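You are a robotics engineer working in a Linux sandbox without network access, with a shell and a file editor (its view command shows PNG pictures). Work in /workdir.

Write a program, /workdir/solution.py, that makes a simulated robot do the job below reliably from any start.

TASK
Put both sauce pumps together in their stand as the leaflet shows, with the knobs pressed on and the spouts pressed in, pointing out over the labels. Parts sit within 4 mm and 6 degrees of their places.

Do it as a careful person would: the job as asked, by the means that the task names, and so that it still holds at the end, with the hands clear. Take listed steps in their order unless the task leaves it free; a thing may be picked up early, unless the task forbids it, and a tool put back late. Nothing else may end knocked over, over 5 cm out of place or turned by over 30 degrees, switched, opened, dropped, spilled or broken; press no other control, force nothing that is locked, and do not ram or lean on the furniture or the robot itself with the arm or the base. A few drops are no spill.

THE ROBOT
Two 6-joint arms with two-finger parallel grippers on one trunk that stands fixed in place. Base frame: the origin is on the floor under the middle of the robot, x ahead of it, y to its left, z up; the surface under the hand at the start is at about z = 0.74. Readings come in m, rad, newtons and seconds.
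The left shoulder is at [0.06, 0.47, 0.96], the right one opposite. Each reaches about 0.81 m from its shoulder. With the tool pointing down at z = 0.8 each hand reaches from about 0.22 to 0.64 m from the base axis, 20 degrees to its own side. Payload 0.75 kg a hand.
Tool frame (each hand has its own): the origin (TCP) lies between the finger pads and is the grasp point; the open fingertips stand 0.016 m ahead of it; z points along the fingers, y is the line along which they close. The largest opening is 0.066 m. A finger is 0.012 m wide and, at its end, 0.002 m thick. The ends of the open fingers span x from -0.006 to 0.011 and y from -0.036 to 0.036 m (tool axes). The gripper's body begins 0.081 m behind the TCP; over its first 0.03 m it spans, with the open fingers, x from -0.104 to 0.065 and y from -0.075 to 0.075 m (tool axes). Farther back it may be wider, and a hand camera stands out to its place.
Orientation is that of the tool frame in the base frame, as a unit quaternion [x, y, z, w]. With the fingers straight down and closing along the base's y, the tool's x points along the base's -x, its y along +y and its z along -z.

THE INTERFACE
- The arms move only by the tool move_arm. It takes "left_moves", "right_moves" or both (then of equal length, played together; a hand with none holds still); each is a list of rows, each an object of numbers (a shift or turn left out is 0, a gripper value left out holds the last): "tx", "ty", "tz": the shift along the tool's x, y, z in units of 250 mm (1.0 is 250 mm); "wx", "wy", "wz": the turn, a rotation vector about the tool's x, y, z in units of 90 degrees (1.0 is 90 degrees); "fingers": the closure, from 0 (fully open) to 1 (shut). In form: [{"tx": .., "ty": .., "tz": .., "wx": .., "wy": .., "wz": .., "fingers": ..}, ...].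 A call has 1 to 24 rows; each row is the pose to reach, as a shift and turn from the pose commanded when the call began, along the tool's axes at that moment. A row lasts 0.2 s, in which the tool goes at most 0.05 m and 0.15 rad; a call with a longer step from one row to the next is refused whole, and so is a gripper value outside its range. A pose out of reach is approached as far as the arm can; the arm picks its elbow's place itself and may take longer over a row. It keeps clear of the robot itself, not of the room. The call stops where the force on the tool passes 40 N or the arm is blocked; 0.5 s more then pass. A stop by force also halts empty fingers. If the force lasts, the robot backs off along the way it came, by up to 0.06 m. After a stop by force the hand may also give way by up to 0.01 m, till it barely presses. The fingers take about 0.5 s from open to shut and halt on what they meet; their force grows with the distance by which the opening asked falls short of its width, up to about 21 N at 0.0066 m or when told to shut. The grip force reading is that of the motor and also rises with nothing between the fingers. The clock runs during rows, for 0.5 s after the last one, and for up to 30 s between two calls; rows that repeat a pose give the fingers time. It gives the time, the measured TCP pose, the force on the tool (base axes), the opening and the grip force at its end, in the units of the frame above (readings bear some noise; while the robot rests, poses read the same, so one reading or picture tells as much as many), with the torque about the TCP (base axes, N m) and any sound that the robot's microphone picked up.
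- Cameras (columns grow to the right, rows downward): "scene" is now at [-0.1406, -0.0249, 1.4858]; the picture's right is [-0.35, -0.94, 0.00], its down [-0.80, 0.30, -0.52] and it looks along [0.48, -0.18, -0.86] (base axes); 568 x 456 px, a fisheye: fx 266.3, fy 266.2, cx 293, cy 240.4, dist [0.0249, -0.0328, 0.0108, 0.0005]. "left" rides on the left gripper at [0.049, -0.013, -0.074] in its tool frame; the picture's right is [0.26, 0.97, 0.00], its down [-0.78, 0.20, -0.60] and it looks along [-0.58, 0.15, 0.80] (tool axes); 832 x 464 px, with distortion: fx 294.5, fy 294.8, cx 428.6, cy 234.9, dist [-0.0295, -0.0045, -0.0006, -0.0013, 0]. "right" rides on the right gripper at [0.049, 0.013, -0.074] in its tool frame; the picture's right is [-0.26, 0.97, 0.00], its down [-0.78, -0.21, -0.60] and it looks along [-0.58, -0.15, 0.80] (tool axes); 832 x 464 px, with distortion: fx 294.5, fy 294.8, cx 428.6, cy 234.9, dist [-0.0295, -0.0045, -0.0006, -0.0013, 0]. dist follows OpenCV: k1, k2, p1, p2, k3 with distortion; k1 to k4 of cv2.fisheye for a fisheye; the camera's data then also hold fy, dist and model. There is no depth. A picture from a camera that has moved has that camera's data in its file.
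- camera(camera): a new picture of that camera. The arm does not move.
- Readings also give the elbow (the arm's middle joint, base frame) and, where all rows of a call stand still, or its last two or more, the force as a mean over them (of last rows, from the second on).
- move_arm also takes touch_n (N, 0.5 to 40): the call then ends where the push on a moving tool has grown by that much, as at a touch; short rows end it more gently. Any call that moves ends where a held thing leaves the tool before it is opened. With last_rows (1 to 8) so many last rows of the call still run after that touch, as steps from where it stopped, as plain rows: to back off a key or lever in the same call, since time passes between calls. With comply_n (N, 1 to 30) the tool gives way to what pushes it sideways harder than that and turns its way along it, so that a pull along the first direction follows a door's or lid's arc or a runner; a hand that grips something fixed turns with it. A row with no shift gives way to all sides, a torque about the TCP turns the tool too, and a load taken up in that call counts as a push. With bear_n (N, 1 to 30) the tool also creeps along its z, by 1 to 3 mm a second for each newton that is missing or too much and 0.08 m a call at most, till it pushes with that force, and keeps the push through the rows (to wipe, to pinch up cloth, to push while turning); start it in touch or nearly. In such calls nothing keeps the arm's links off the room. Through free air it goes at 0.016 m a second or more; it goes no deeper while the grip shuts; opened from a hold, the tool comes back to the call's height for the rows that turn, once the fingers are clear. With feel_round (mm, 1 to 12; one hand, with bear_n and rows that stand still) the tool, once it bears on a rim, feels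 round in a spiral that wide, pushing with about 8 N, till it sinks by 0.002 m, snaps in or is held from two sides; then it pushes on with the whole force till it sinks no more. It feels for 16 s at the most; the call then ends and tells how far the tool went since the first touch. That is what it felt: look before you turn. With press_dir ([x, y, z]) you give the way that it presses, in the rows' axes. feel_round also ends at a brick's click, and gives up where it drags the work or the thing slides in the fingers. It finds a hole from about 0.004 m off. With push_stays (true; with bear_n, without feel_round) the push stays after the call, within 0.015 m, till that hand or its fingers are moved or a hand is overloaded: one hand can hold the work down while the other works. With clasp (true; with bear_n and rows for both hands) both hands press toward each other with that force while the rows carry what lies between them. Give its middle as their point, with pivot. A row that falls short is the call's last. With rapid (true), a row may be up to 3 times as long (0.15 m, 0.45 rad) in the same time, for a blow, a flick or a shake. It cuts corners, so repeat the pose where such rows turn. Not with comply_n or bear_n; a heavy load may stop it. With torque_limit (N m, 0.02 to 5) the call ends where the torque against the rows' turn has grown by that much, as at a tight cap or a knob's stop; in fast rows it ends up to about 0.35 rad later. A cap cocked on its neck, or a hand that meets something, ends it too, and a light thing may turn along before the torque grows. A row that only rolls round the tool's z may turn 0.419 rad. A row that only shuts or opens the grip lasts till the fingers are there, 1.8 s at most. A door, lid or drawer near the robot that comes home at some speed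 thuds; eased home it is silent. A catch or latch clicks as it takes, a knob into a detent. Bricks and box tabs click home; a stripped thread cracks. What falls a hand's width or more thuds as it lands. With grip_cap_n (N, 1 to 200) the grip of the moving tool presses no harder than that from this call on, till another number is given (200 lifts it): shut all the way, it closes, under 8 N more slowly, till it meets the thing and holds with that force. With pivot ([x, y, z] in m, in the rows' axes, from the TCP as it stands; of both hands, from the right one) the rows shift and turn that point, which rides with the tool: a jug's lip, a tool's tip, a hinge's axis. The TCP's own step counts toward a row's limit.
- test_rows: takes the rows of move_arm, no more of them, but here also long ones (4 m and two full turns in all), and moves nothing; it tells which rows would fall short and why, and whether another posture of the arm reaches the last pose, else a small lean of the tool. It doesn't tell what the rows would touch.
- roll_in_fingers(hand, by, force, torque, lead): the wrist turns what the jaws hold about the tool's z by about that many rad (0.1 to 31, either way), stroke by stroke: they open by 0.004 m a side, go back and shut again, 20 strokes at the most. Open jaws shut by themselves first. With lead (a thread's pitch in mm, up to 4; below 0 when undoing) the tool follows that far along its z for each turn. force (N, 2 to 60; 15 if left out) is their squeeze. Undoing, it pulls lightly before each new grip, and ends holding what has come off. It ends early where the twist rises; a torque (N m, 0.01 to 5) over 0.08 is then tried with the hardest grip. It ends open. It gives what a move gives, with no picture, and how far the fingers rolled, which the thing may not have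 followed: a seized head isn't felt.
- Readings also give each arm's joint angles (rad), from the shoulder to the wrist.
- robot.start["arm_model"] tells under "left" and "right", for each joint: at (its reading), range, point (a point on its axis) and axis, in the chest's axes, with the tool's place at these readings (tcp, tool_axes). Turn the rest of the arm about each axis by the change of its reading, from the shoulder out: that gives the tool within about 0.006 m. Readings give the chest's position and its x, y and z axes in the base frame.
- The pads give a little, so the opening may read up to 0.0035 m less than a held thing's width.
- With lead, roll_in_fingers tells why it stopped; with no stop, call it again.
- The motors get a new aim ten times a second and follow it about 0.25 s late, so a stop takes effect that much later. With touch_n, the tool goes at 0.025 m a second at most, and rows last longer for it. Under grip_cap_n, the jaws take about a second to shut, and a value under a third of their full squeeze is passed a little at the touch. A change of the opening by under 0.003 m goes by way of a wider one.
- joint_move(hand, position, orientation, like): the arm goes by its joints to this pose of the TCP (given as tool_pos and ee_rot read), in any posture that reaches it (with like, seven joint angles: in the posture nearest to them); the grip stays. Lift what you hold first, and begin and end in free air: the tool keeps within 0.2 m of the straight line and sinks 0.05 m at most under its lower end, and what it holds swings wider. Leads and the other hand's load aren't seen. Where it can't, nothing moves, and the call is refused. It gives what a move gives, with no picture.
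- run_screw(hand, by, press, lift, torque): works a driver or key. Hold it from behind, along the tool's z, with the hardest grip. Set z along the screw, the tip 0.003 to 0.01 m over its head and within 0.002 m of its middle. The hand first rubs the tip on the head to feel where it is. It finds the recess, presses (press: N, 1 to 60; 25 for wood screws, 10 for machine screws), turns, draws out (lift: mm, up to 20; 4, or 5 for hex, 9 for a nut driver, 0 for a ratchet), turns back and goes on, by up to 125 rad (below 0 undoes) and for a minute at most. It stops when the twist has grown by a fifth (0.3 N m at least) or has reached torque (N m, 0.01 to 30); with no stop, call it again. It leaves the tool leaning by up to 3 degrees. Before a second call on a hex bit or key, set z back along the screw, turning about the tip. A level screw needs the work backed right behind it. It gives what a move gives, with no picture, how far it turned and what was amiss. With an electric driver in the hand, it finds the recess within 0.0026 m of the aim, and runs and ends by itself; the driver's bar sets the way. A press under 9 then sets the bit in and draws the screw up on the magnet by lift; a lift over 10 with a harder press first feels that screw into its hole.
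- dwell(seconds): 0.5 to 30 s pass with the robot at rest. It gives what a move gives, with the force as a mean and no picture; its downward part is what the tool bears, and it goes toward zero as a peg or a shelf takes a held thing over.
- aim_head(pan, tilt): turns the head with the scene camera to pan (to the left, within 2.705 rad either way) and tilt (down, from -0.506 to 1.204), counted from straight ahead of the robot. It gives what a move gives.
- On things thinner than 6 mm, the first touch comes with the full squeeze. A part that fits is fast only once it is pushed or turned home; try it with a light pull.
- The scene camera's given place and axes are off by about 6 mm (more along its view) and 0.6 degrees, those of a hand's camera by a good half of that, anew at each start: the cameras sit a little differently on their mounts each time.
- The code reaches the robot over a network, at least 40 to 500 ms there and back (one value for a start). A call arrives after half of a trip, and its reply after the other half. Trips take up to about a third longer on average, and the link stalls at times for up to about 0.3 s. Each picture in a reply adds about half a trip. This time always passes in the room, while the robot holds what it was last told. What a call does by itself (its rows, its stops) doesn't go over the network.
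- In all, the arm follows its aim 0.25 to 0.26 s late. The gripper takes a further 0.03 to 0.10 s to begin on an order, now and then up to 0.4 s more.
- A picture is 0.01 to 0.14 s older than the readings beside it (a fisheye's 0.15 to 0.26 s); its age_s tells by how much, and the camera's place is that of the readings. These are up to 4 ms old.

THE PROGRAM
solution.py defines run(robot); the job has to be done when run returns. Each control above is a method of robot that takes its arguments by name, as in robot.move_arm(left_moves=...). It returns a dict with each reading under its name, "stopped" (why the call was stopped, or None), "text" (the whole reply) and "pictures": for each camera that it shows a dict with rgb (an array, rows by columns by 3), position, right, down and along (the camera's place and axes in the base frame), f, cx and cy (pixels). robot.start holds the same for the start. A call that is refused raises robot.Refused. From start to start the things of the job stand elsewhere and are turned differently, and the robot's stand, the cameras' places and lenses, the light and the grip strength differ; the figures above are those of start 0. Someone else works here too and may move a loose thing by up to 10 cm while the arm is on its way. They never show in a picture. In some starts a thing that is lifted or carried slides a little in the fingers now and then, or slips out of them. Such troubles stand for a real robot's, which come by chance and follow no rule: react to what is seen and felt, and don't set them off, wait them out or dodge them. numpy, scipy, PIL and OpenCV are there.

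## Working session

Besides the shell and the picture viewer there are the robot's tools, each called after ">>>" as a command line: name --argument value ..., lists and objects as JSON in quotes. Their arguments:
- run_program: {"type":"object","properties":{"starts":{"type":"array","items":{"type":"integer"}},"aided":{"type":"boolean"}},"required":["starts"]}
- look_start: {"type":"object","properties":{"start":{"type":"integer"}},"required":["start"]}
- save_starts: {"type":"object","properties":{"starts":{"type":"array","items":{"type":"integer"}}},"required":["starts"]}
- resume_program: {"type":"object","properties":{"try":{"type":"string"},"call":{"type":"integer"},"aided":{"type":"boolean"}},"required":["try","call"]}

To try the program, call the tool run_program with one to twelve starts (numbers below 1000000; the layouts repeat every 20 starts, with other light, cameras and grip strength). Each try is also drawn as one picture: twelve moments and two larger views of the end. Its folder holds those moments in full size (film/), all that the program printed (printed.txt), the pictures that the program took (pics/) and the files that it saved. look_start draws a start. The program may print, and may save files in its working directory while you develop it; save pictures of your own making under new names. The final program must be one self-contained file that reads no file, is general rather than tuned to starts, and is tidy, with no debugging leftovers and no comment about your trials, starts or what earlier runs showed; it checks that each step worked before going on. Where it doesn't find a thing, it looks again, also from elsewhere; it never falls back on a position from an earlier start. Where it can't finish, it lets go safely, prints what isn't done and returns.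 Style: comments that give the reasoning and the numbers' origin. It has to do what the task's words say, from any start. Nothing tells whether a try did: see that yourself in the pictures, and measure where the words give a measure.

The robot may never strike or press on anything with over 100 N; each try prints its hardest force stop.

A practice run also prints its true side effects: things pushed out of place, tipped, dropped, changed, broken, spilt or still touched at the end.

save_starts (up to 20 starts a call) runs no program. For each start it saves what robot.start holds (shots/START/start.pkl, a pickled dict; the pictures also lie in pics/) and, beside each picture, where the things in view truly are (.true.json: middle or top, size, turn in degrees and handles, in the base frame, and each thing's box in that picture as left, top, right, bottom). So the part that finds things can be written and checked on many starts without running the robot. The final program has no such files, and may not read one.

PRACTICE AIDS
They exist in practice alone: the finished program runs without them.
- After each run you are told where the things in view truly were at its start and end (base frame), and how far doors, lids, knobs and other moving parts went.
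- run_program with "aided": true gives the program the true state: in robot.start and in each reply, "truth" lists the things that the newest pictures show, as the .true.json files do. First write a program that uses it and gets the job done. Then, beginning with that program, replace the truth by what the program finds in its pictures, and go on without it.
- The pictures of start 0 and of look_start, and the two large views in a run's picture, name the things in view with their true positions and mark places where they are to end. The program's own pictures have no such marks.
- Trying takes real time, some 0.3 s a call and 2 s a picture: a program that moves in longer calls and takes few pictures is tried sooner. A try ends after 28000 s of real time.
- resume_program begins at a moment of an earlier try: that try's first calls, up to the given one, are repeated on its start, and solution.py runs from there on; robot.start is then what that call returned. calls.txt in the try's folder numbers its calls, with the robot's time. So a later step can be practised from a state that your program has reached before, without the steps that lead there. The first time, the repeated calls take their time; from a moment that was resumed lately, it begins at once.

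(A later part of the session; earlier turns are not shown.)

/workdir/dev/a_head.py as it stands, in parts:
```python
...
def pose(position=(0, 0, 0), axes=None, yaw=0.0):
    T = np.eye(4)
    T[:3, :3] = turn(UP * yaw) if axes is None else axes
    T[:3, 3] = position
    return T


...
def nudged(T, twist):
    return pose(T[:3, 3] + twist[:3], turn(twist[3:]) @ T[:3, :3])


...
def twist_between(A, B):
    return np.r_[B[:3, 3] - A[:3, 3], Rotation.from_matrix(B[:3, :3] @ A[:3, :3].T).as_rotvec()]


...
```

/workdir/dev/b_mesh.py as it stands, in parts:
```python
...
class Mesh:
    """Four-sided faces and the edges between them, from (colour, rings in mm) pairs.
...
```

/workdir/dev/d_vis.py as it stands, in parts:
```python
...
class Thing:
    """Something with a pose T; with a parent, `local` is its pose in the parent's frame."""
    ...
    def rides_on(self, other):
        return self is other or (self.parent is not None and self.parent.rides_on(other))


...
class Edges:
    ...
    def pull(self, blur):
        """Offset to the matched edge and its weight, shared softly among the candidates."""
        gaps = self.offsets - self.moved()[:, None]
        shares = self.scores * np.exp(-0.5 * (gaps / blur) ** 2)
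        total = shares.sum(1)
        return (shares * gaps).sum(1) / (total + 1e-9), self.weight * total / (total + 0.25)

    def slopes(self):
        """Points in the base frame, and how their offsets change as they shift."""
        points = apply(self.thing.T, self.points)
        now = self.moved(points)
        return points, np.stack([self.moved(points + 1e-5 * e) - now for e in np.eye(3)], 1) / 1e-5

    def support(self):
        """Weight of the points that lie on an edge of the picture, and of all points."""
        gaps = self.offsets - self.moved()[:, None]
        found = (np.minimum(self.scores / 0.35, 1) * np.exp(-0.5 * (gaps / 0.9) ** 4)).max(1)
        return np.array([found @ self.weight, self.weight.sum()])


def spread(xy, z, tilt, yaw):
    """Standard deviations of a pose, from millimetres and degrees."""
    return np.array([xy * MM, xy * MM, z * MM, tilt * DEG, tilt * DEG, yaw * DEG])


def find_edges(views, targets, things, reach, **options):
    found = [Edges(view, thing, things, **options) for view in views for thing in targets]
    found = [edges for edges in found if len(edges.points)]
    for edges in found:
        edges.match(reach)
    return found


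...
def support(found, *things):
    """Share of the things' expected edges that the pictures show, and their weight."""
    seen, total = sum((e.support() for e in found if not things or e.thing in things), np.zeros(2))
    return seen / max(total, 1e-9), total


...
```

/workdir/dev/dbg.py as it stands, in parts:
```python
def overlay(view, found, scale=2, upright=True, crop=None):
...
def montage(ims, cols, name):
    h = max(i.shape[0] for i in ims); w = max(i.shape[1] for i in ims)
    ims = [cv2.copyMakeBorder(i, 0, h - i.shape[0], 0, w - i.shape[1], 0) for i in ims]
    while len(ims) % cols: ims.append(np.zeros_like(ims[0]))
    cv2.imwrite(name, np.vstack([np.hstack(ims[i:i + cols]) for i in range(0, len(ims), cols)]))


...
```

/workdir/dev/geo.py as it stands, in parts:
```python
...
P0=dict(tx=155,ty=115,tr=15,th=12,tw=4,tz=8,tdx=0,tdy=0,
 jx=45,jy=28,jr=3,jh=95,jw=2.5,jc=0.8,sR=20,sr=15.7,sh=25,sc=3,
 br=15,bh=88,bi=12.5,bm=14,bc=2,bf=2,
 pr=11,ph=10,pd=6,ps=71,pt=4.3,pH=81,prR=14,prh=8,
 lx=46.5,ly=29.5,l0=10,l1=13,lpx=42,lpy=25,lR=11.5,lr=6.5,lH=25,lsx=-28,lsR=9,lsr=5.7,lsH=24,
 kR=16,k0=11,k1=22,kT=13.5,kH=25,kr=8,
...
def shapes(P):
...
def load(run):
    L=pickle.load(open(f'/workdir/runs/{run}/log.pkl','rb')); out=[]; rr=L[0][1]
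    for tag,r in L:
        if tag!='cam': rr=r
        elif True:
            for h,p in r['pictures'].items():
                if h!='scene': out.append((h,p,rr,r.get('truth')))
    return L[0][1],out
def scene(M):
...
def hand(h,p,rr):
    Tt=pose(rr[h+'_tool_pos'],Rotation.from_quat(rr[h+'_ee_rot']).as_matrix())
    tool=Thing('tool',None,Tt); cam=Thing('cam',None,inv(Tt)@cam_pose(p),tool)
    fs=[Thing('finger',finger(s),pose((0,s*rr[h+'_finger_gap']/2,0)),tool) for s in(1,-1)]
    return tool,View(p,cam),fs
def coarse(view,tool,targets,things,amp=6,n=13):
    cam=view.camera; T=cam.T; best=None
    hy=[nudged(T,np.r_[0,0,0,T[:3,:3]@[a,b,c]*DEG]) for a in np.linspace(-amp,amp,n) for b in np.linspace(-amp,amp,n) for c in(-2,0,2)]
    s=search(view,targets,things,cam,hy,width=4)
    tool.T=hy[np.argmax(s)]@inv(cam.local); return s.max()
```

View /workdir/m1.png

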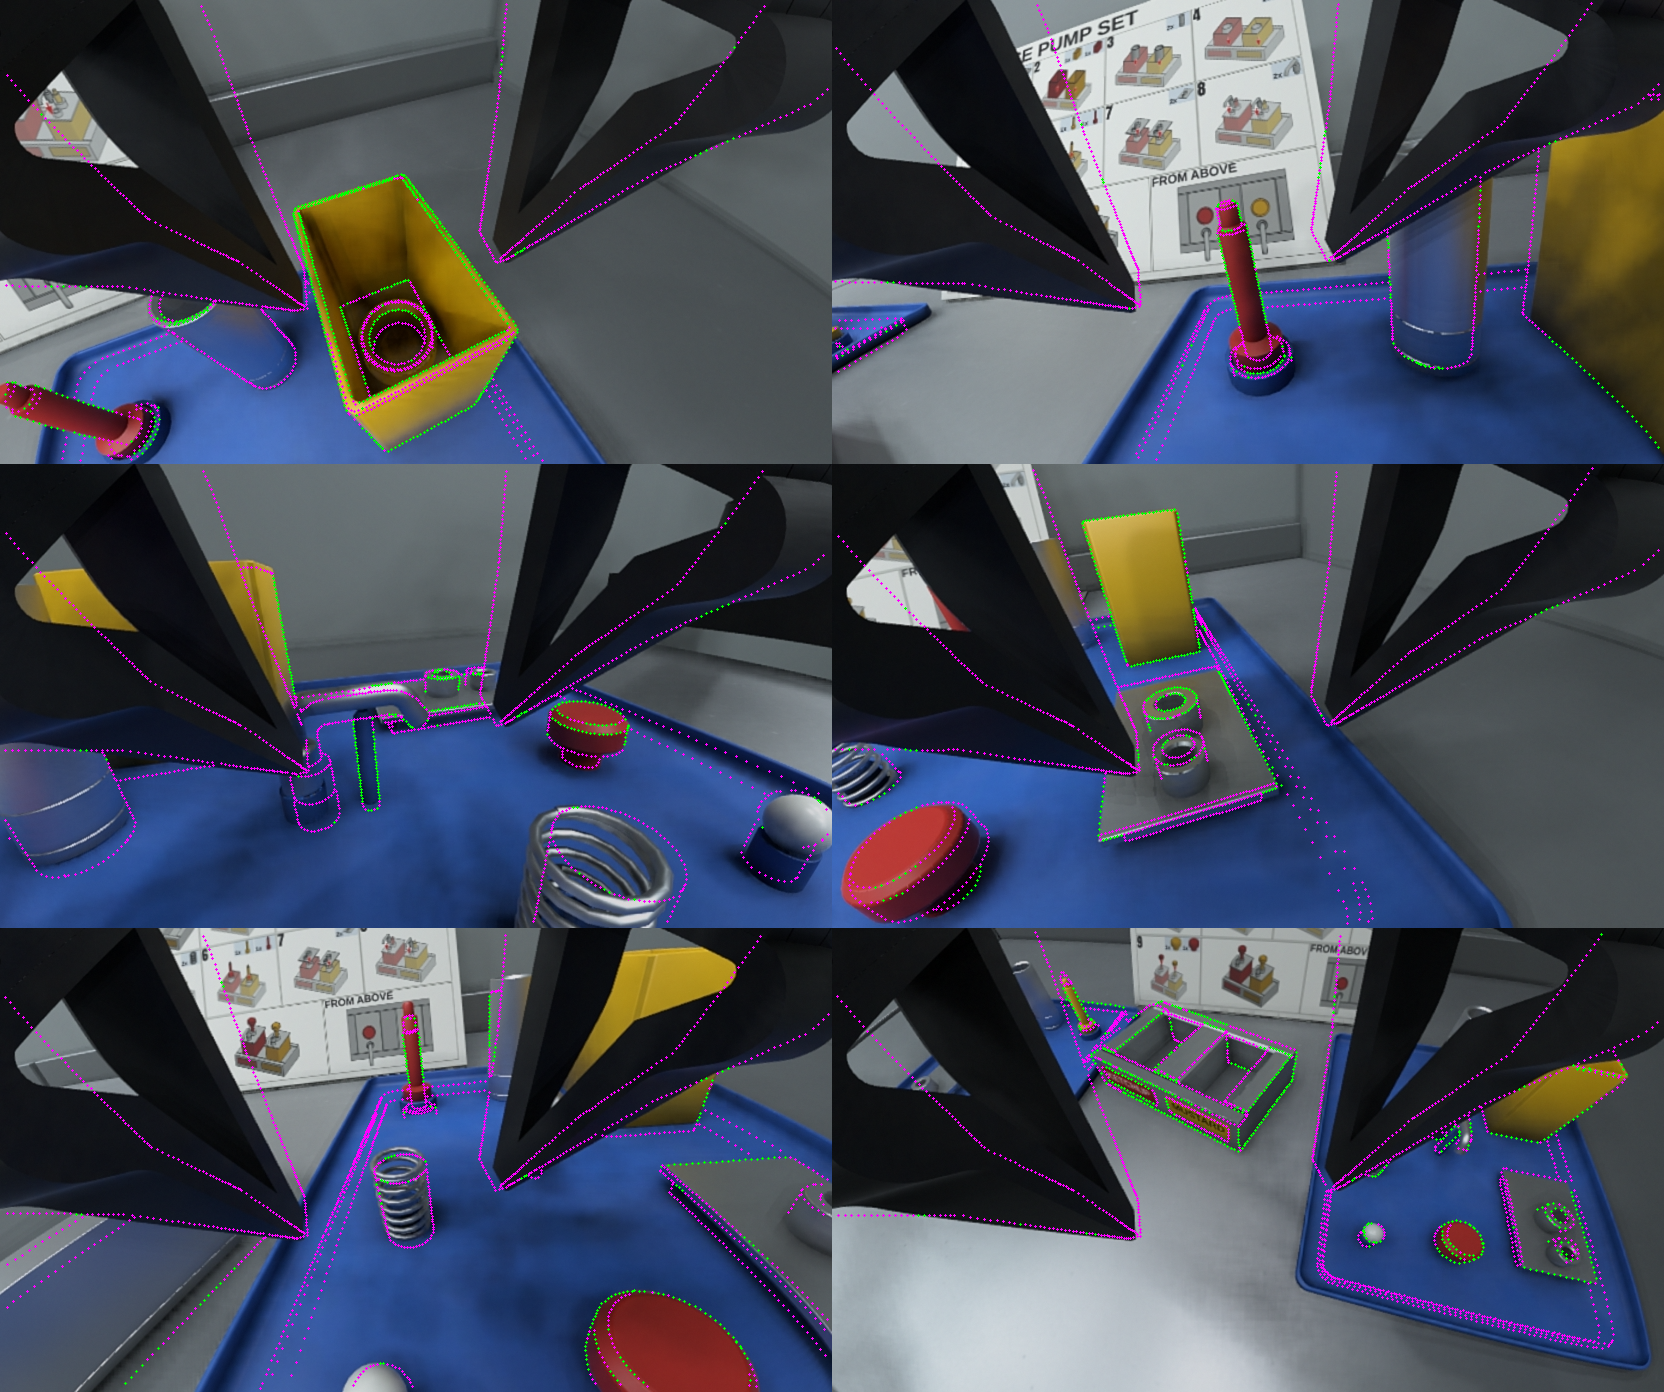

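```bash
cd /workdir; cat >> dev/geo.py <<'EOF'
def bundle(items, th, P, names, free, reach, blurs, skip=(), psd=2.0, verbose=True):
    """items: (tool, view, fingers, pre) ; names: shape parameters to fit"""
    M=shapes(P)
    for t in th: t.mesh=M[t.name]
    found=[]
    for it in items:
        sc=[t for t in th if t not in it.get('hide',())]
        found+=find_edges([it['v']],[t for t in sc if t.name not in skip],sc+it['fs'],reach)
    found=[e for e in found if len(e.points)]
    D={}
    for n in names:
        Q=dict(P); Q[n]+=0.05; M2=shapes(Q)
        D[n]={k:(M2[k].ends-M[k].ends)/0.05 for k in M if np.abs(M2[k].ends-M[k].ends).max()>1e-9}
    ents=list(free); N=6*len(ents)+len(names); idx={t:6*i for i,t in enumerate(ents)}
    dp=np.zeros(len(names)); exp={t:t.T for t in ents}
    for e in found:
        e.dP=np.zeros((len(names),len(e.points),3)); e.p0=e.points.copy()
        for j,n in enumerate(names):
            d=D[n].get(e.thing.name)
            if d is not None: e.dP[j]=d[e.edge,0]*(1-e.share)+d[e.edge,1]*e.share
    for blur in blurs:
        st=np.r_[1/np.concatenate([free[t] for t in ents])**2,np.full(len(names),1/psd**2)]
        H=np.diag(st); g=st*np.r_[np.concatenate([twist_between(t.T,exp[t]) for t in ents]),-dp]
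        for e in found:
            gap,w=e.pull(blur); pts,sl=e.slopes(); cols=[];Js=[]
            for t in ents:
                k=e.thing.rides_on(t)-e.view.camera.rides_on(t)
                if k: cols+=list(range(idx[t],idx[t]+6)); Js.append(k*np.c_[sl,np.cross(pts-t.at,sl)])
            cols+=list(range(6*len(ents),N)); Js.append(((e.dP@e.thing.T[:3,:3].T)*sl).sum(2).T)
            J=np.concatenate(Js,1); W=J.T*w/(2*blur)**2
            H[np.ix_(cols,cols)]+=W@J; g[cols]+=W@gap
        s=np.linalg.solve(H,g)
        for t in ents: t.T=nudged(t.T,s[idx[t]:idx[t]+6])
        dp+=s[6*len(ents):]
        for e in found: e.points=e.p0+np.tensordot(dp,e.dP,1)
    sd=np.sqrt(np.diag(np.linalg.inv(H)))[6*len(ents):]
    for n,d in zip(names,dp): P[n]=float(P[n]+d)
    if verbose: print(' '.join(f'{n}={P[n]:.2f}({s:.2f})' for n,s in zip(names,sd)),'| support %.3f'%support(found)[0])
    return found
def finger(sign,grow=1.0):
    st=[(-85,-27,27,42),(-50,-27,27,32),(-30,-19,19,18),(16+grow,-6,6,2)]
    rings=[[(0,0,-85)]*4]+[[(x1+grow,t+grow,z),(x0-grow,t+grow,z),(x0-grow,-grow*.5,z),(x1+grow,-grow*.5,z)] for z,x0,x1,t in st]+[[(0,1,16+grow)]*4]
    r=np.array(rings,float)
    if sign<0: r=r*[1,-1,1]; r=r[:,::-1]
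    return Mesh((BLACK,r))
EOF
cat > /tmp/t.py <<'EOF'
exec(open('/workdir/dev/geo.py').read())
P=dict(P0); P.update(tx=170,ty=130,ph=14,k0=12,ux=22,u0=10,u1=25,uhH=10)
M=shapes(P); th=scene(M)
stand2=Thing('pump stand',M['pump stand'],pose((0.615,-0.04,0.74),yaw=-17*DEG)); stand1=th[-1]; th.append(stand2)
st,V=load('006_start0'); items=[]
for i,(h,p,rr,tru) in enumerate(V):
    if i in(18,25,26): continue
    tool,v,fs=hand(h,p,rr); it=dict(i=i,h=h,tool=tool,v=v,fs=fs,hide=[stand1 if i>=18 else stand2],T0=tool.T,rr=rr); items.append(it)
    sc=[t for t in th if t not in it['hide']]; tg=[t for t in sc if t.name!='pump spring']
    s=coarse(v,tool,tg,sc+fs)
    found,sd=fit([v],tg,sc+fs,{tool:spread(10,10,3,3)},reaches=(16,8))
    print(i,'%.2f %.2f'%(s,support(found)[0]),twist_between(it['T0'],tool.T)/[MM,MM,MM,DEG,DEG,DEG])
free={it['tool']:spread(5,5,2,2) for it in items}; free[stand2]=spread(1,.01,.01,1)
names='tx ty tdx tdy tz tr ph prR prh ux upx lsx uz Ly0 Ly1 Lz0 Lz1'.split()
for reach in(10,6): bundle(items,th,P,names,free,reach,np.geomspace(reach*.5,reach*.2,5),skip=['pump spring'])
pickle.dump((P,[it['tool'].T for it in items],stand2.T),open('/tmp/state.pkl','wb'))
ims=[overlay(it['v'],find_edges([it['v']],[t for t in th if t not in it['hide']],[t for t in th if t not in it['hide']]+it['fs'],3),1) for it in items if it['i'] in(6,9,17,23)]
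montage(ims,2,'/workdir/m1.png')
EOF
time python3 /tmp/t.py
```

```text
0 0.49 0.56 [-0.745 -1.113 -3.064  2.795  1.294  0.892]
1 0.48 0.53 [-0.924 -1.869 -3.477  2.687  1.635  1.404]
2 0.38 0.51 [ 0.092 -2.553 -4.151  2.574  1.776  0.626]
3 0.47 0.39 [ 0.145 -1.942 -3.914  1.819  0.427  0.55 ]
4 0.35 0.42 [ 3.867 -6.51  -5.978  0.498  1.344 -1.917]
5 0.44 0.45 [ 1.878 -3.737 -5.465  1.359  0.472 -0.662]
6 0.41 0.49 [ 5.778 -5.31  -5.175  1.109  0.065 -1.311]
7 0.32 0.30 [  2.149 -10.417  -7.082   0.219   2.341  -2.846]
8 0.33 0.35 [ 0.206 -5.726 -4.903  3.457  4.699 -0.884]
9 0.25 0.33 [-0.77  -8.579 -5.56   3.181  4.995 -1.688]
10 0.53 0.36 [ 0.589 -0.037 -2.904  1.707  2.037  0.24 ]
11 0.44 0.32 [ 1.066 -0.253 -1.752  1.963  1.929 -0.457]
12 0.36 0.30 [ 3.93  -8.008 -4.602  0.191  1.968 -1.697]
13 0.41 0.37 [ 6.336 -3.017  4.799  3.029  0.484 -0.191]
14 0.39 0.26 [ 7.466  2.091  5.89   2.407 -1.341 -1.612]
15 0.31 0.27 [  6.325 -11.71   -5.795  -0.392  -1.261  -2.606]
16 0.43 0.38 [ 0.683 -9.727 -3.981  0.123  1.919 -1.579]
17 0.35 0.44 [ 5.156 -4.751 -4.685 -0.076  1.895 -1.164]
19 0.31 0.42 [-0.322 -1.945 -2.765  1.382  2.352  0.784]
20 0.57 0.64 [ 0.236  1.198 -0.372  2.373  1.323  0.047]
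21 0.49 0.54 [-3.018 -1.816 -3.627 -0.034  3.576 -0.04 ]
22 0.25 0.37 [ 0.309 -3.369 -7.133  0.882  0.92  -1.633]
23 0.62 0.39 [-0.503 -0.155  3.623  1.857  4.189  0.583]
24 0.60 0.39 [-1.747  2.69   2.163  2.041  2.986  0.837]
27 0.22 0.26 [ 8.794 11.377 -0.456  0.75   0.03  -4.785]
28 0.19 0.46 [ 3.704 -1.118 -9.322  5.953 -1.586 -7.228]
29 0.22 0.33 [ 0.45   0.763 -5.021  2.738 -0.691 -5.897]
30 0.24 0.18 [-6.193 -4.507 -7.319  5.943 -2.609 -0.753]
31 0.19 0.38 [  7.655   3.831 -14.971   3.869  -2.487  -6.719]
32 0.14 0.09 [10.971  4.738  5.941 -2.656 -5.328 -4.153]
33 0.39 0.37 [ -6.548   1.153 -13.563   4.168  -2.529  -6.804]
tx=166.66(0.20) ty=131.18(0.16) tdx=0.20(0.20) tdy=-0.13(0.17) tz=8.37(0.14) tr=13.10(0.56) ph=17.61(0.38) prR=15.27(0.29) prh=8.20(0.32) ux=21.42(0.28) upx=-3.13(0.35) lsx=-30.55(0.28) uz=44.23(0.23) Ly0=8.93(0.80) Ly1=88.93(0.59) Lz0=10.95(0.45) Lz1=37.59(0.37) | support 0.411
tx=166.09(0.13) ty=130.89(0.10) tdx=0.29(0.12) tdy=-0.01(0.11) tz=8.65(0.09) tr=12.02(0.37) ph=18.86(0.25) prR=15.36(0.17) prh=8.53(0.20) ux=21.34(0.18) upx=-3.64(0.20) lsx=-31.22(0.16) uz=44.15(0.15) Ly0=8.87(0.56) Ly1=89.10(0.40) Lz0=11.31(0.29) Lz1=37.73(0.23) | support 0.461
real	0m43.127s
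user	1m7.434s
sys	0m1.015s
```

View /workdir/m1.png

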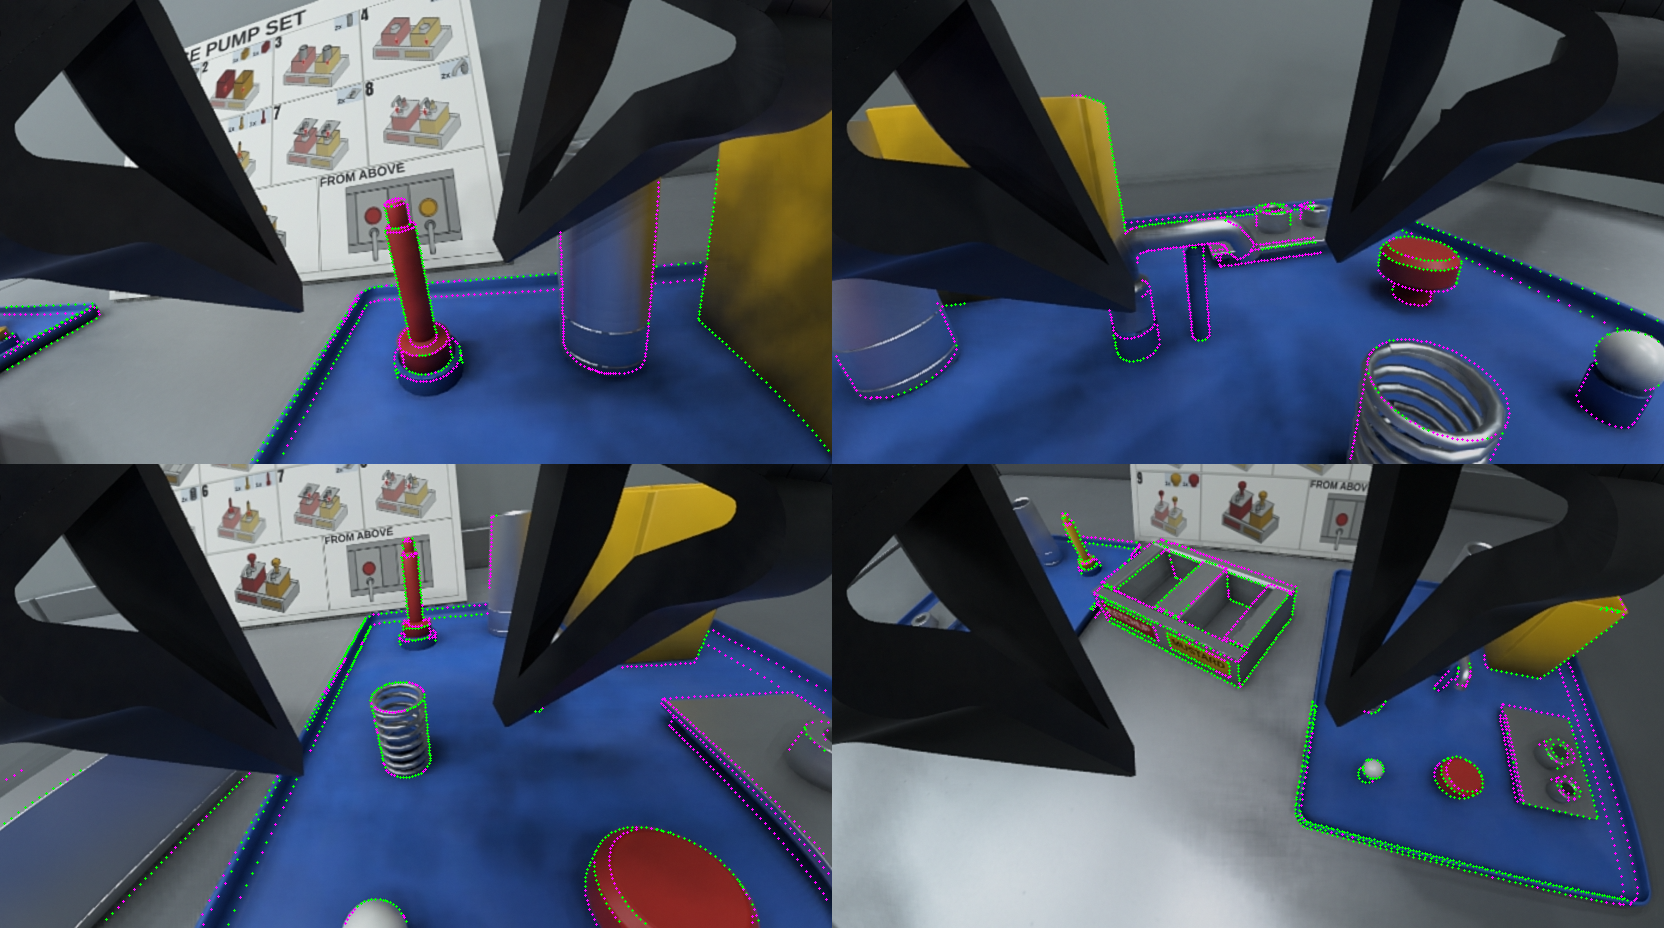

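```bash
cd /workdir; cat >> dev/geo.py <<'EOF'
def setup(state):
    P,Ts,S2=pickle.load(open(state,'rb')); P=P0|P
    M=shapes(P); th=scene(M)
    stand2=Thing('pump stand',M['pump stand'],S2); stand1=th[-1]; th.append(stand2)
    st,V=load('006_start0'); items=[]
    for i,(h,p,rr,tru) in enumerate(V):
        if i in(18,25,26): continue
        tool,v,fs=hand(h,p,rr); it=dict(i=i,h=h,tool=tool,v=v,fs=fs,hide=[stand1 if i>=18 else stand2],T0=tool.T,rr=rr); items.append(it)
        tool.T=Ts[len(items)-1]
    return P,th,items,stand2
def show(items,th,ids,scale=1,cols=2,crops=None,name='m1.png'):
    ims=[]
    for k,i in enumerate(ids):
        it=[x for x in items if x['i']==i][0]; sc=[t for t in th if t not in it['hide']]
        if crops: x,y,h=crops[k]; ims.append(overlay(it['v'],find_edges([it['v']],sc,sc+it['fs'],3),scale/h/2,crop=(x-h,y-h,x+h,y+h)))
        else: ims.append(overlay(it['v'],find_edges([it['v']],sc,sc+it['fs'],3),scale))
    montage(ims,cols,'/workdir/'+name)
EOF
cat > /tmp/t.py <<'EOF'
exec(open('/workdir/dev/geo.py').read())
P,th,items,stand2=setup('/tmp/state.pkl')
P.update(ty=135,tx=167)
M=shapes(P)
for t in th: t.mesh=M[t.name]
rng=np.random.default_rng(0)
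for it in items:
    tool,v,fs=it['tool'],it['v'],it['fs']
    sc=[t for t in th if t not in it['hide']]; tg=[t for t in sc if t.name!='pump spring']
    best=(0,None); T1=tool.T
    for k in range(2):
        tool.T=T1 if k==0 else nudged(it['T0'],np.r_[0,0,-.005,np.array([4,-1,-6] if it['h']=='left' else [1.5,2,0])*DEG])
        if k: coarse(v,tool,tg,sc+fs,4,9)
        found,sd=fit([v],tg,sc+fs,{tool:spread(15,15,3,3)},reaches=(20,10,5))
        s=support(found)[0]
        if s>best[0]: best=(s,tool.T)
    tool.T=best[1]
free={it['tool']:spread(5,5,2,2) for it in items}; free[stand2]=spread(1,.01,.01,1)
names='tx ty tz tr tw ph prR prh pr pd ps pt ux upx lsx uz Ly0 Ly1 Lz0 Lz1 l0 l1 lR lr lsR lsr lsH kr k0 k1 kT teeR teeH Sh wx wy wc sR sr sh jr jw bi bm'.split()
for reach in(8,5,3,3): bundle(items,th,P,names,free,reach,np.geomspace(reach*.5,max(.7,reach*.2),5),skip=['pump spring'],verbose=reach==3)
for it in items:
    sc=[t for t in th if t not in it['hide']]
    print(it['i'],'%.2f'%support(find_edges([it['v']],sc,sc+it['fs'],3))[0],twist_between(it['T0'],it['tool'].T)/[MM,MM,MM,DEG,DEG,DEG])
pickle.dump((P,[it['tool'].T for it in items],stand2.T),open('/tmp/state2.pkl','wb'))
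show(items,th,(2,9,17,23))
EOF
export OMP_NUM_THREADS=1; time python3 /tmp/t.py
```

```text
tx=164.76(0.06) ty=131.95(0.06) tz=9.68(0.05) tr=6.11(0.28) tw=2.12(0.04) ph=18.50(0.14) prR=15.56(0.10) prh=10.05(0.13) pr=11.99(0.06) pd=5.87(0.03) ps=72.76(0.17) pt=3.98(0.07) ux=21.47(0.12) upx=-3.26(0.14) lsx=-32.44(0.11) uz=44.53(0.10) Ly0=8.64(0.28) Ly1=90.00(0.15) Lz0=13.31(0.15) Lz1=39.30(0.13) l0=9.06(0.10) l1=9.08(0.08) lR=11.93(0.10) lr=6.98(0.19) lsR=8.13(0.10) lsr=5.70(0.13) lsH=22.54(0.16) kr=8.92(0.09) k0=12.78(0.12) k1=21.38(0.11) kT=12.86(0.07) teeR=7.32(0.10) teeH=13.90(0.86) Sh=48.46(0.10) wx=49.73(0.14) wy=30.36(0.18) wc=49.61(0.18) sR=22.24(0.11) sr=16.54(0.12) sh=23.00(0.27) jr=3.54(0.10) jw=2.56(0.04) bi=12.68(0.29) bm=13.84(0.13) | support 0.566
tx=164.69(0.06) ty=131.25(0.06) tz=9.85(0.05) tr=5.54(0.27) tw=1.98(0.04) ph=18.45(0.13) prR=15.63(0.10) prh=10.10(0.12) pr=12.00(0.05) pd=5.87(0.03) ps=72.66(0.16) pt=3.97(0.07) ux=21.46(0.12) upx=-3.12(0.14) lsx=-32.50(0.11) uz=44.46(0.10) Ly0=8.74(0.27) Ly1=89.94(0.15) Lz0=13.61(0.15) Lz1=39.55(0.13) l0=9.17(0.12) l1=9.12(0.08) lR=11.98(0.10) lr=6.99(0.18) lsR=7.99(0.09) lsr=5.62(0.13) lsH=22.92(0.17) kr=8.86(0.09) k0=12.78(0.12) k1=21.36(0.11) kT=12.85(0.07) teeR=7.35(0.10) teeH=15.29(0.45) Sh=48.71(0.10) wx=49.85(0.13) wy=30.90(0.17) wc=49.81(0.17) sR=22.01(0.13) sr=16.58(0.12) sh=22.80(0.29) jr=3.54(0.10) jw=2.56(0.04) bi=12.51(0.29) bm=13.93(0.13) | support 0.590
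0 0.63 [-0.202 -1.885 -3.226  3.386  1.55   1.299]
1 0.71 [-0.535 -2.076 -3.43   3.086  1.975  1.424]
2 0.68 [ 0.684 -2.666 -4.278  2.701  2.138  0.819]
3 0.58 [ 2.359 -2.683 -3.752  2.35   2.192  0.696]
4 0.60 [ 5.244 -7.203 -6.273  0.81   2.352 -1.296]
5 0.52 [ 3.276 -4.448 -4.144  2.154  1.718  0.268]
6 0.50 [ 8.201 -4.919 -4.398  1.204  1.246 -0.865]
7 0.40 [  2.925 -12.215  -5.08    1.114   2.924  -1.895]
8 0.56 [-0.64  -6.268 -5.123  3.08   4.095 -0.737]
9 0.49 [-2.238 -8.123 -5.432  2.844  4.564 -1.136]
10 0.54 [ 0.419 -1.231 -3.241  3.124  1.905  0.223]
11 0.39 [  0.744  -3.211 -11.904   7.759   1.756  -0.108]
12 0.38 [  7.033  -8.185 -13.533   4.366  -0.408  -0.123]
13 0.42 [ 5.388 10.797 -0.107  3.184 -0.704 -0.381]
14 0.31 [11.141  9.887  1.768  2.743 -2.298 -1.303]
15 0.57 [ 13.021 -12.664  -2.754  -0.229  -0.671  -2.619]
16 0.65 [ 5.951 -9.082 -4.265  0.436  1.699 -1.626]
17 0.62 [ 5.193 -5.928 -4.07   1.852  1.834 -0.718]
19 0.44 [ 3.203 -1.261 -4.636  1.436  2.124  0.206]
20 0.56 [ 3.937  2.431 -0.499  2.353  1.524  0.33 ]
21 0.61 [ 2.848 -4.185 -5.767  0.642  3.139 -0.31 ]
22 0.43 [ 7.36  -2.251 -5.049  0.669  1.051 -1.227]
23 0.69 [ 0.652 -1.3   -0.127  2.199  3.357  0.636]
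24 0.60 [ 0.089 -6.201 -0.866  4.317  2.501  1.149]
27 0.55 [ 2.174  5.632 -7.42   4.616 -1.403 -5.953]
28 0.63 [ 3.324 -0.109 -8.397  5.187 -1.545 -7.257]
29 0.65 [ 0.852 -0.615 -6.937  6.091 -0.544 -5.764]
30 0.57 [ 2.94  -6.895 -8.804  7.168 -1.428 -5.785]
31 0.63 [  3.755  -0.492 -11.528   5.285  -3.776  -6.136]
32 0.61 [  1.28   -5.768 -10.581   6.305  -4.36   -6.084]
33 0.61 [ -2.603  -1.375 -14.915   4.039  -3.528  -7.291]
real	2m4.615s
user	2m1.109s
sys	0m1.272s
```

View /workdir/m1.png

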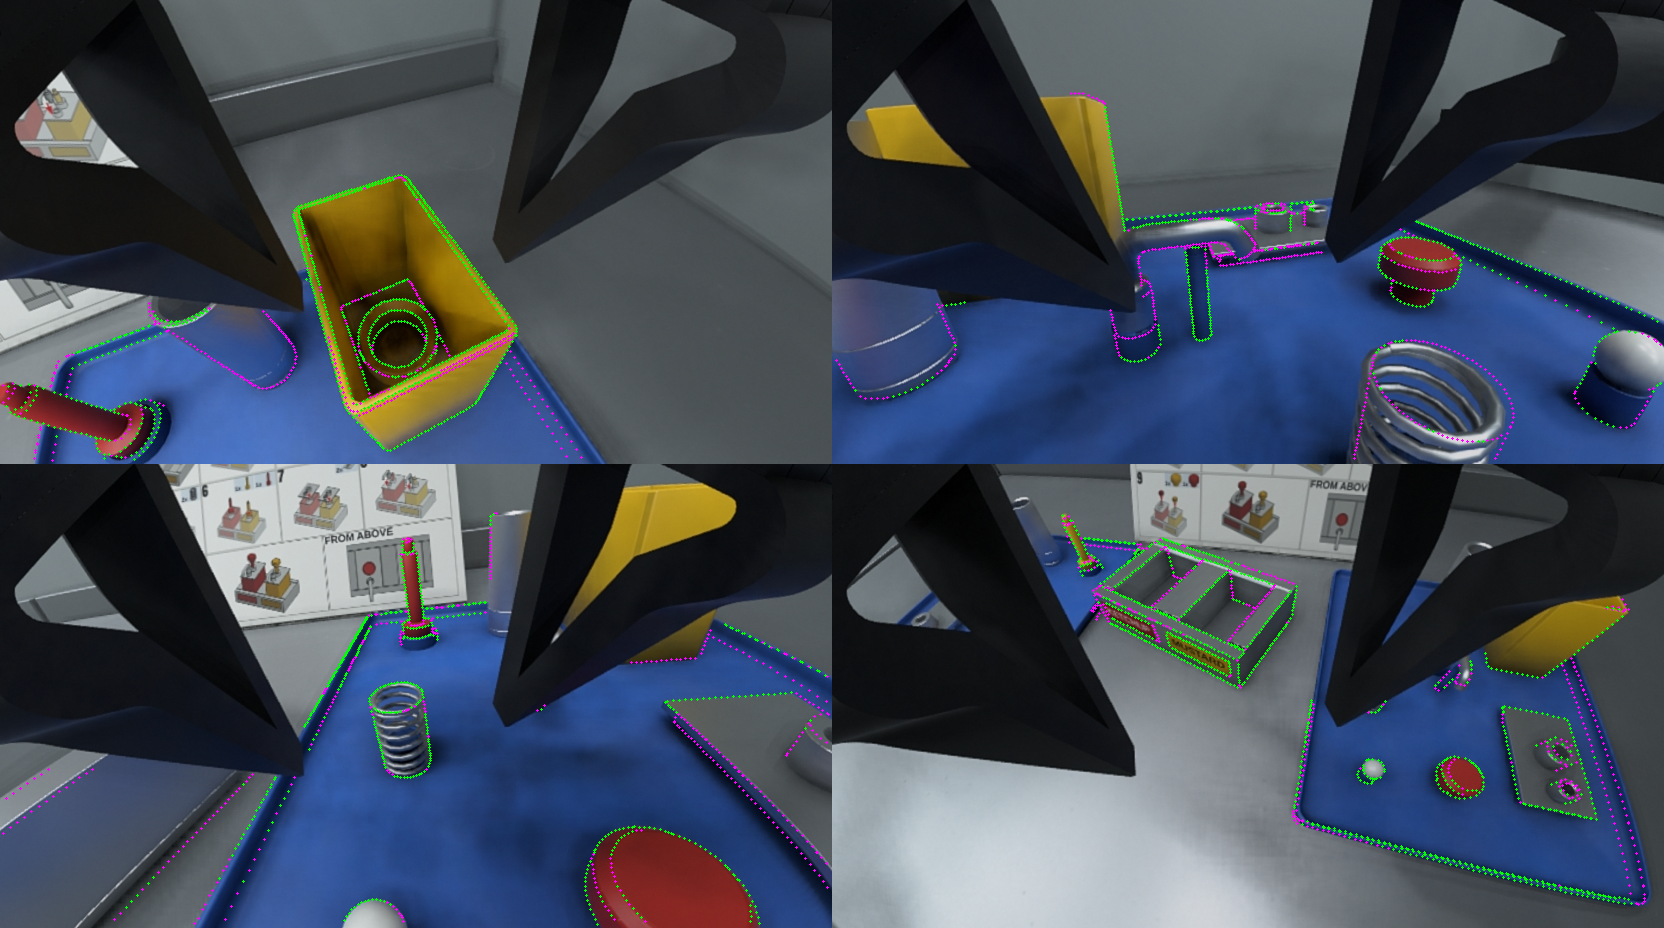

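```bash
cd /workdir; ls -la . dev runs; wc -l dev/*.py
```

```text
.:
total 8780
drwxr-xr-x  7 agent agent    4096 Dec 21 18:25 .
drwxr-xr-x 22 root  root     4096 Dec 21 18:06 ..
drwxr-xr-x  2 agent agent    4096 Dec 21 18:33 dev
-rw-r--r--  1 agent agent 1808819 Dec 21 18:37 m1.png
-rw-r--r--  1 agent agent 3497209 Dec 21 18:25 m2.png
-rw-r--r--  1 agent agent 3642507 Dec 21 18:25 m3.png
drwxr-xr-x  2 agent agent    4096 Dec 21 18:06 pics
drwxr-xr-x  7 agent agent    4096 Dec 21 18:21 runs
drwxr-xr-x 22 agent agent    4096 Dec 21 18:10 shots
-rw-r--r--  1 agent agent    5433 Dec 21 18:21 solution.py
drwxr-xr-x  3 agent agent    4096 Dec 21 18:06 start0

dev:
total 72
drwxr-xr-x 2 agent agent  4096 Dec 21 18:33 .
drwxr-xr-x 7 agent agent  4096 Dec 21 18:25 ..
-rw-r--r-- 1 agent agent  1449 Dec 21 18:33 a_head.py
-rw-r--r-- 1 agent agent  2992 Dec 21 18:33 b_mesh.py
-rw-r--r-- 1 agent agent  3247 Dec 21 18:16 base.py
-rw-r--r-- 1 agent agent   679 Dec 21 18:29 crop.py
-rw-r--r-- 1 agent agent 13571 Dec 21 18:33 d_vis.py
-rw-r--r-- 1 agent agent  1386 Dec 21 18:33 dbg.py
-rw-r--r-- 1 agent agent  1382 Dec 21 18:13 e1.py
-rw-r--r-- 1 agent agent  1335 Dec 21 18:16 e2.py
-rw-r--r-- 1 agent agent  2186 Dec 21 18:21 e3.py
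-rw-r--r-- 1 agent agent  8786 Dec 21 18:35 geo.py
-rw-r--r-- 1 agent agent   699 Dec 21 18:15 mont.py

runs:
total 28
drwxr-xr-x 7 agent agent 4096 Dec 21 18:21 .
drwxr-xr-x 7 agent agent 4096 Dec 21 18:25 ..
drwxr-xr-x 3 agent agent 4096 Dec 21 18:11 002_start5
drwxr-xr-x 4 agent agent 4096 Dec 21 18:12 003_start0
drwxr-xr-x 4 agent agent 4096 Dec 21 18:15 004_start0
drwxr-xr-x 4 agent agent 4096 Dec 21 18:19 005_start0
drwxr-xr-x 4 agent agent 4096 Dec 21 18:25 006_start0
   64 dev/a_head.py
   64 dev/b_mesh.py
   71 dev/base.py
   12 dev/crop.py
  266 dev/d_vis.py
   29 dev/dbg.py
   32 dev/e1.py
   34 dev/e2.py
   56 dev/e3.py
  131 dev/geo.py
   14 dev/mont.py
  773 total
```

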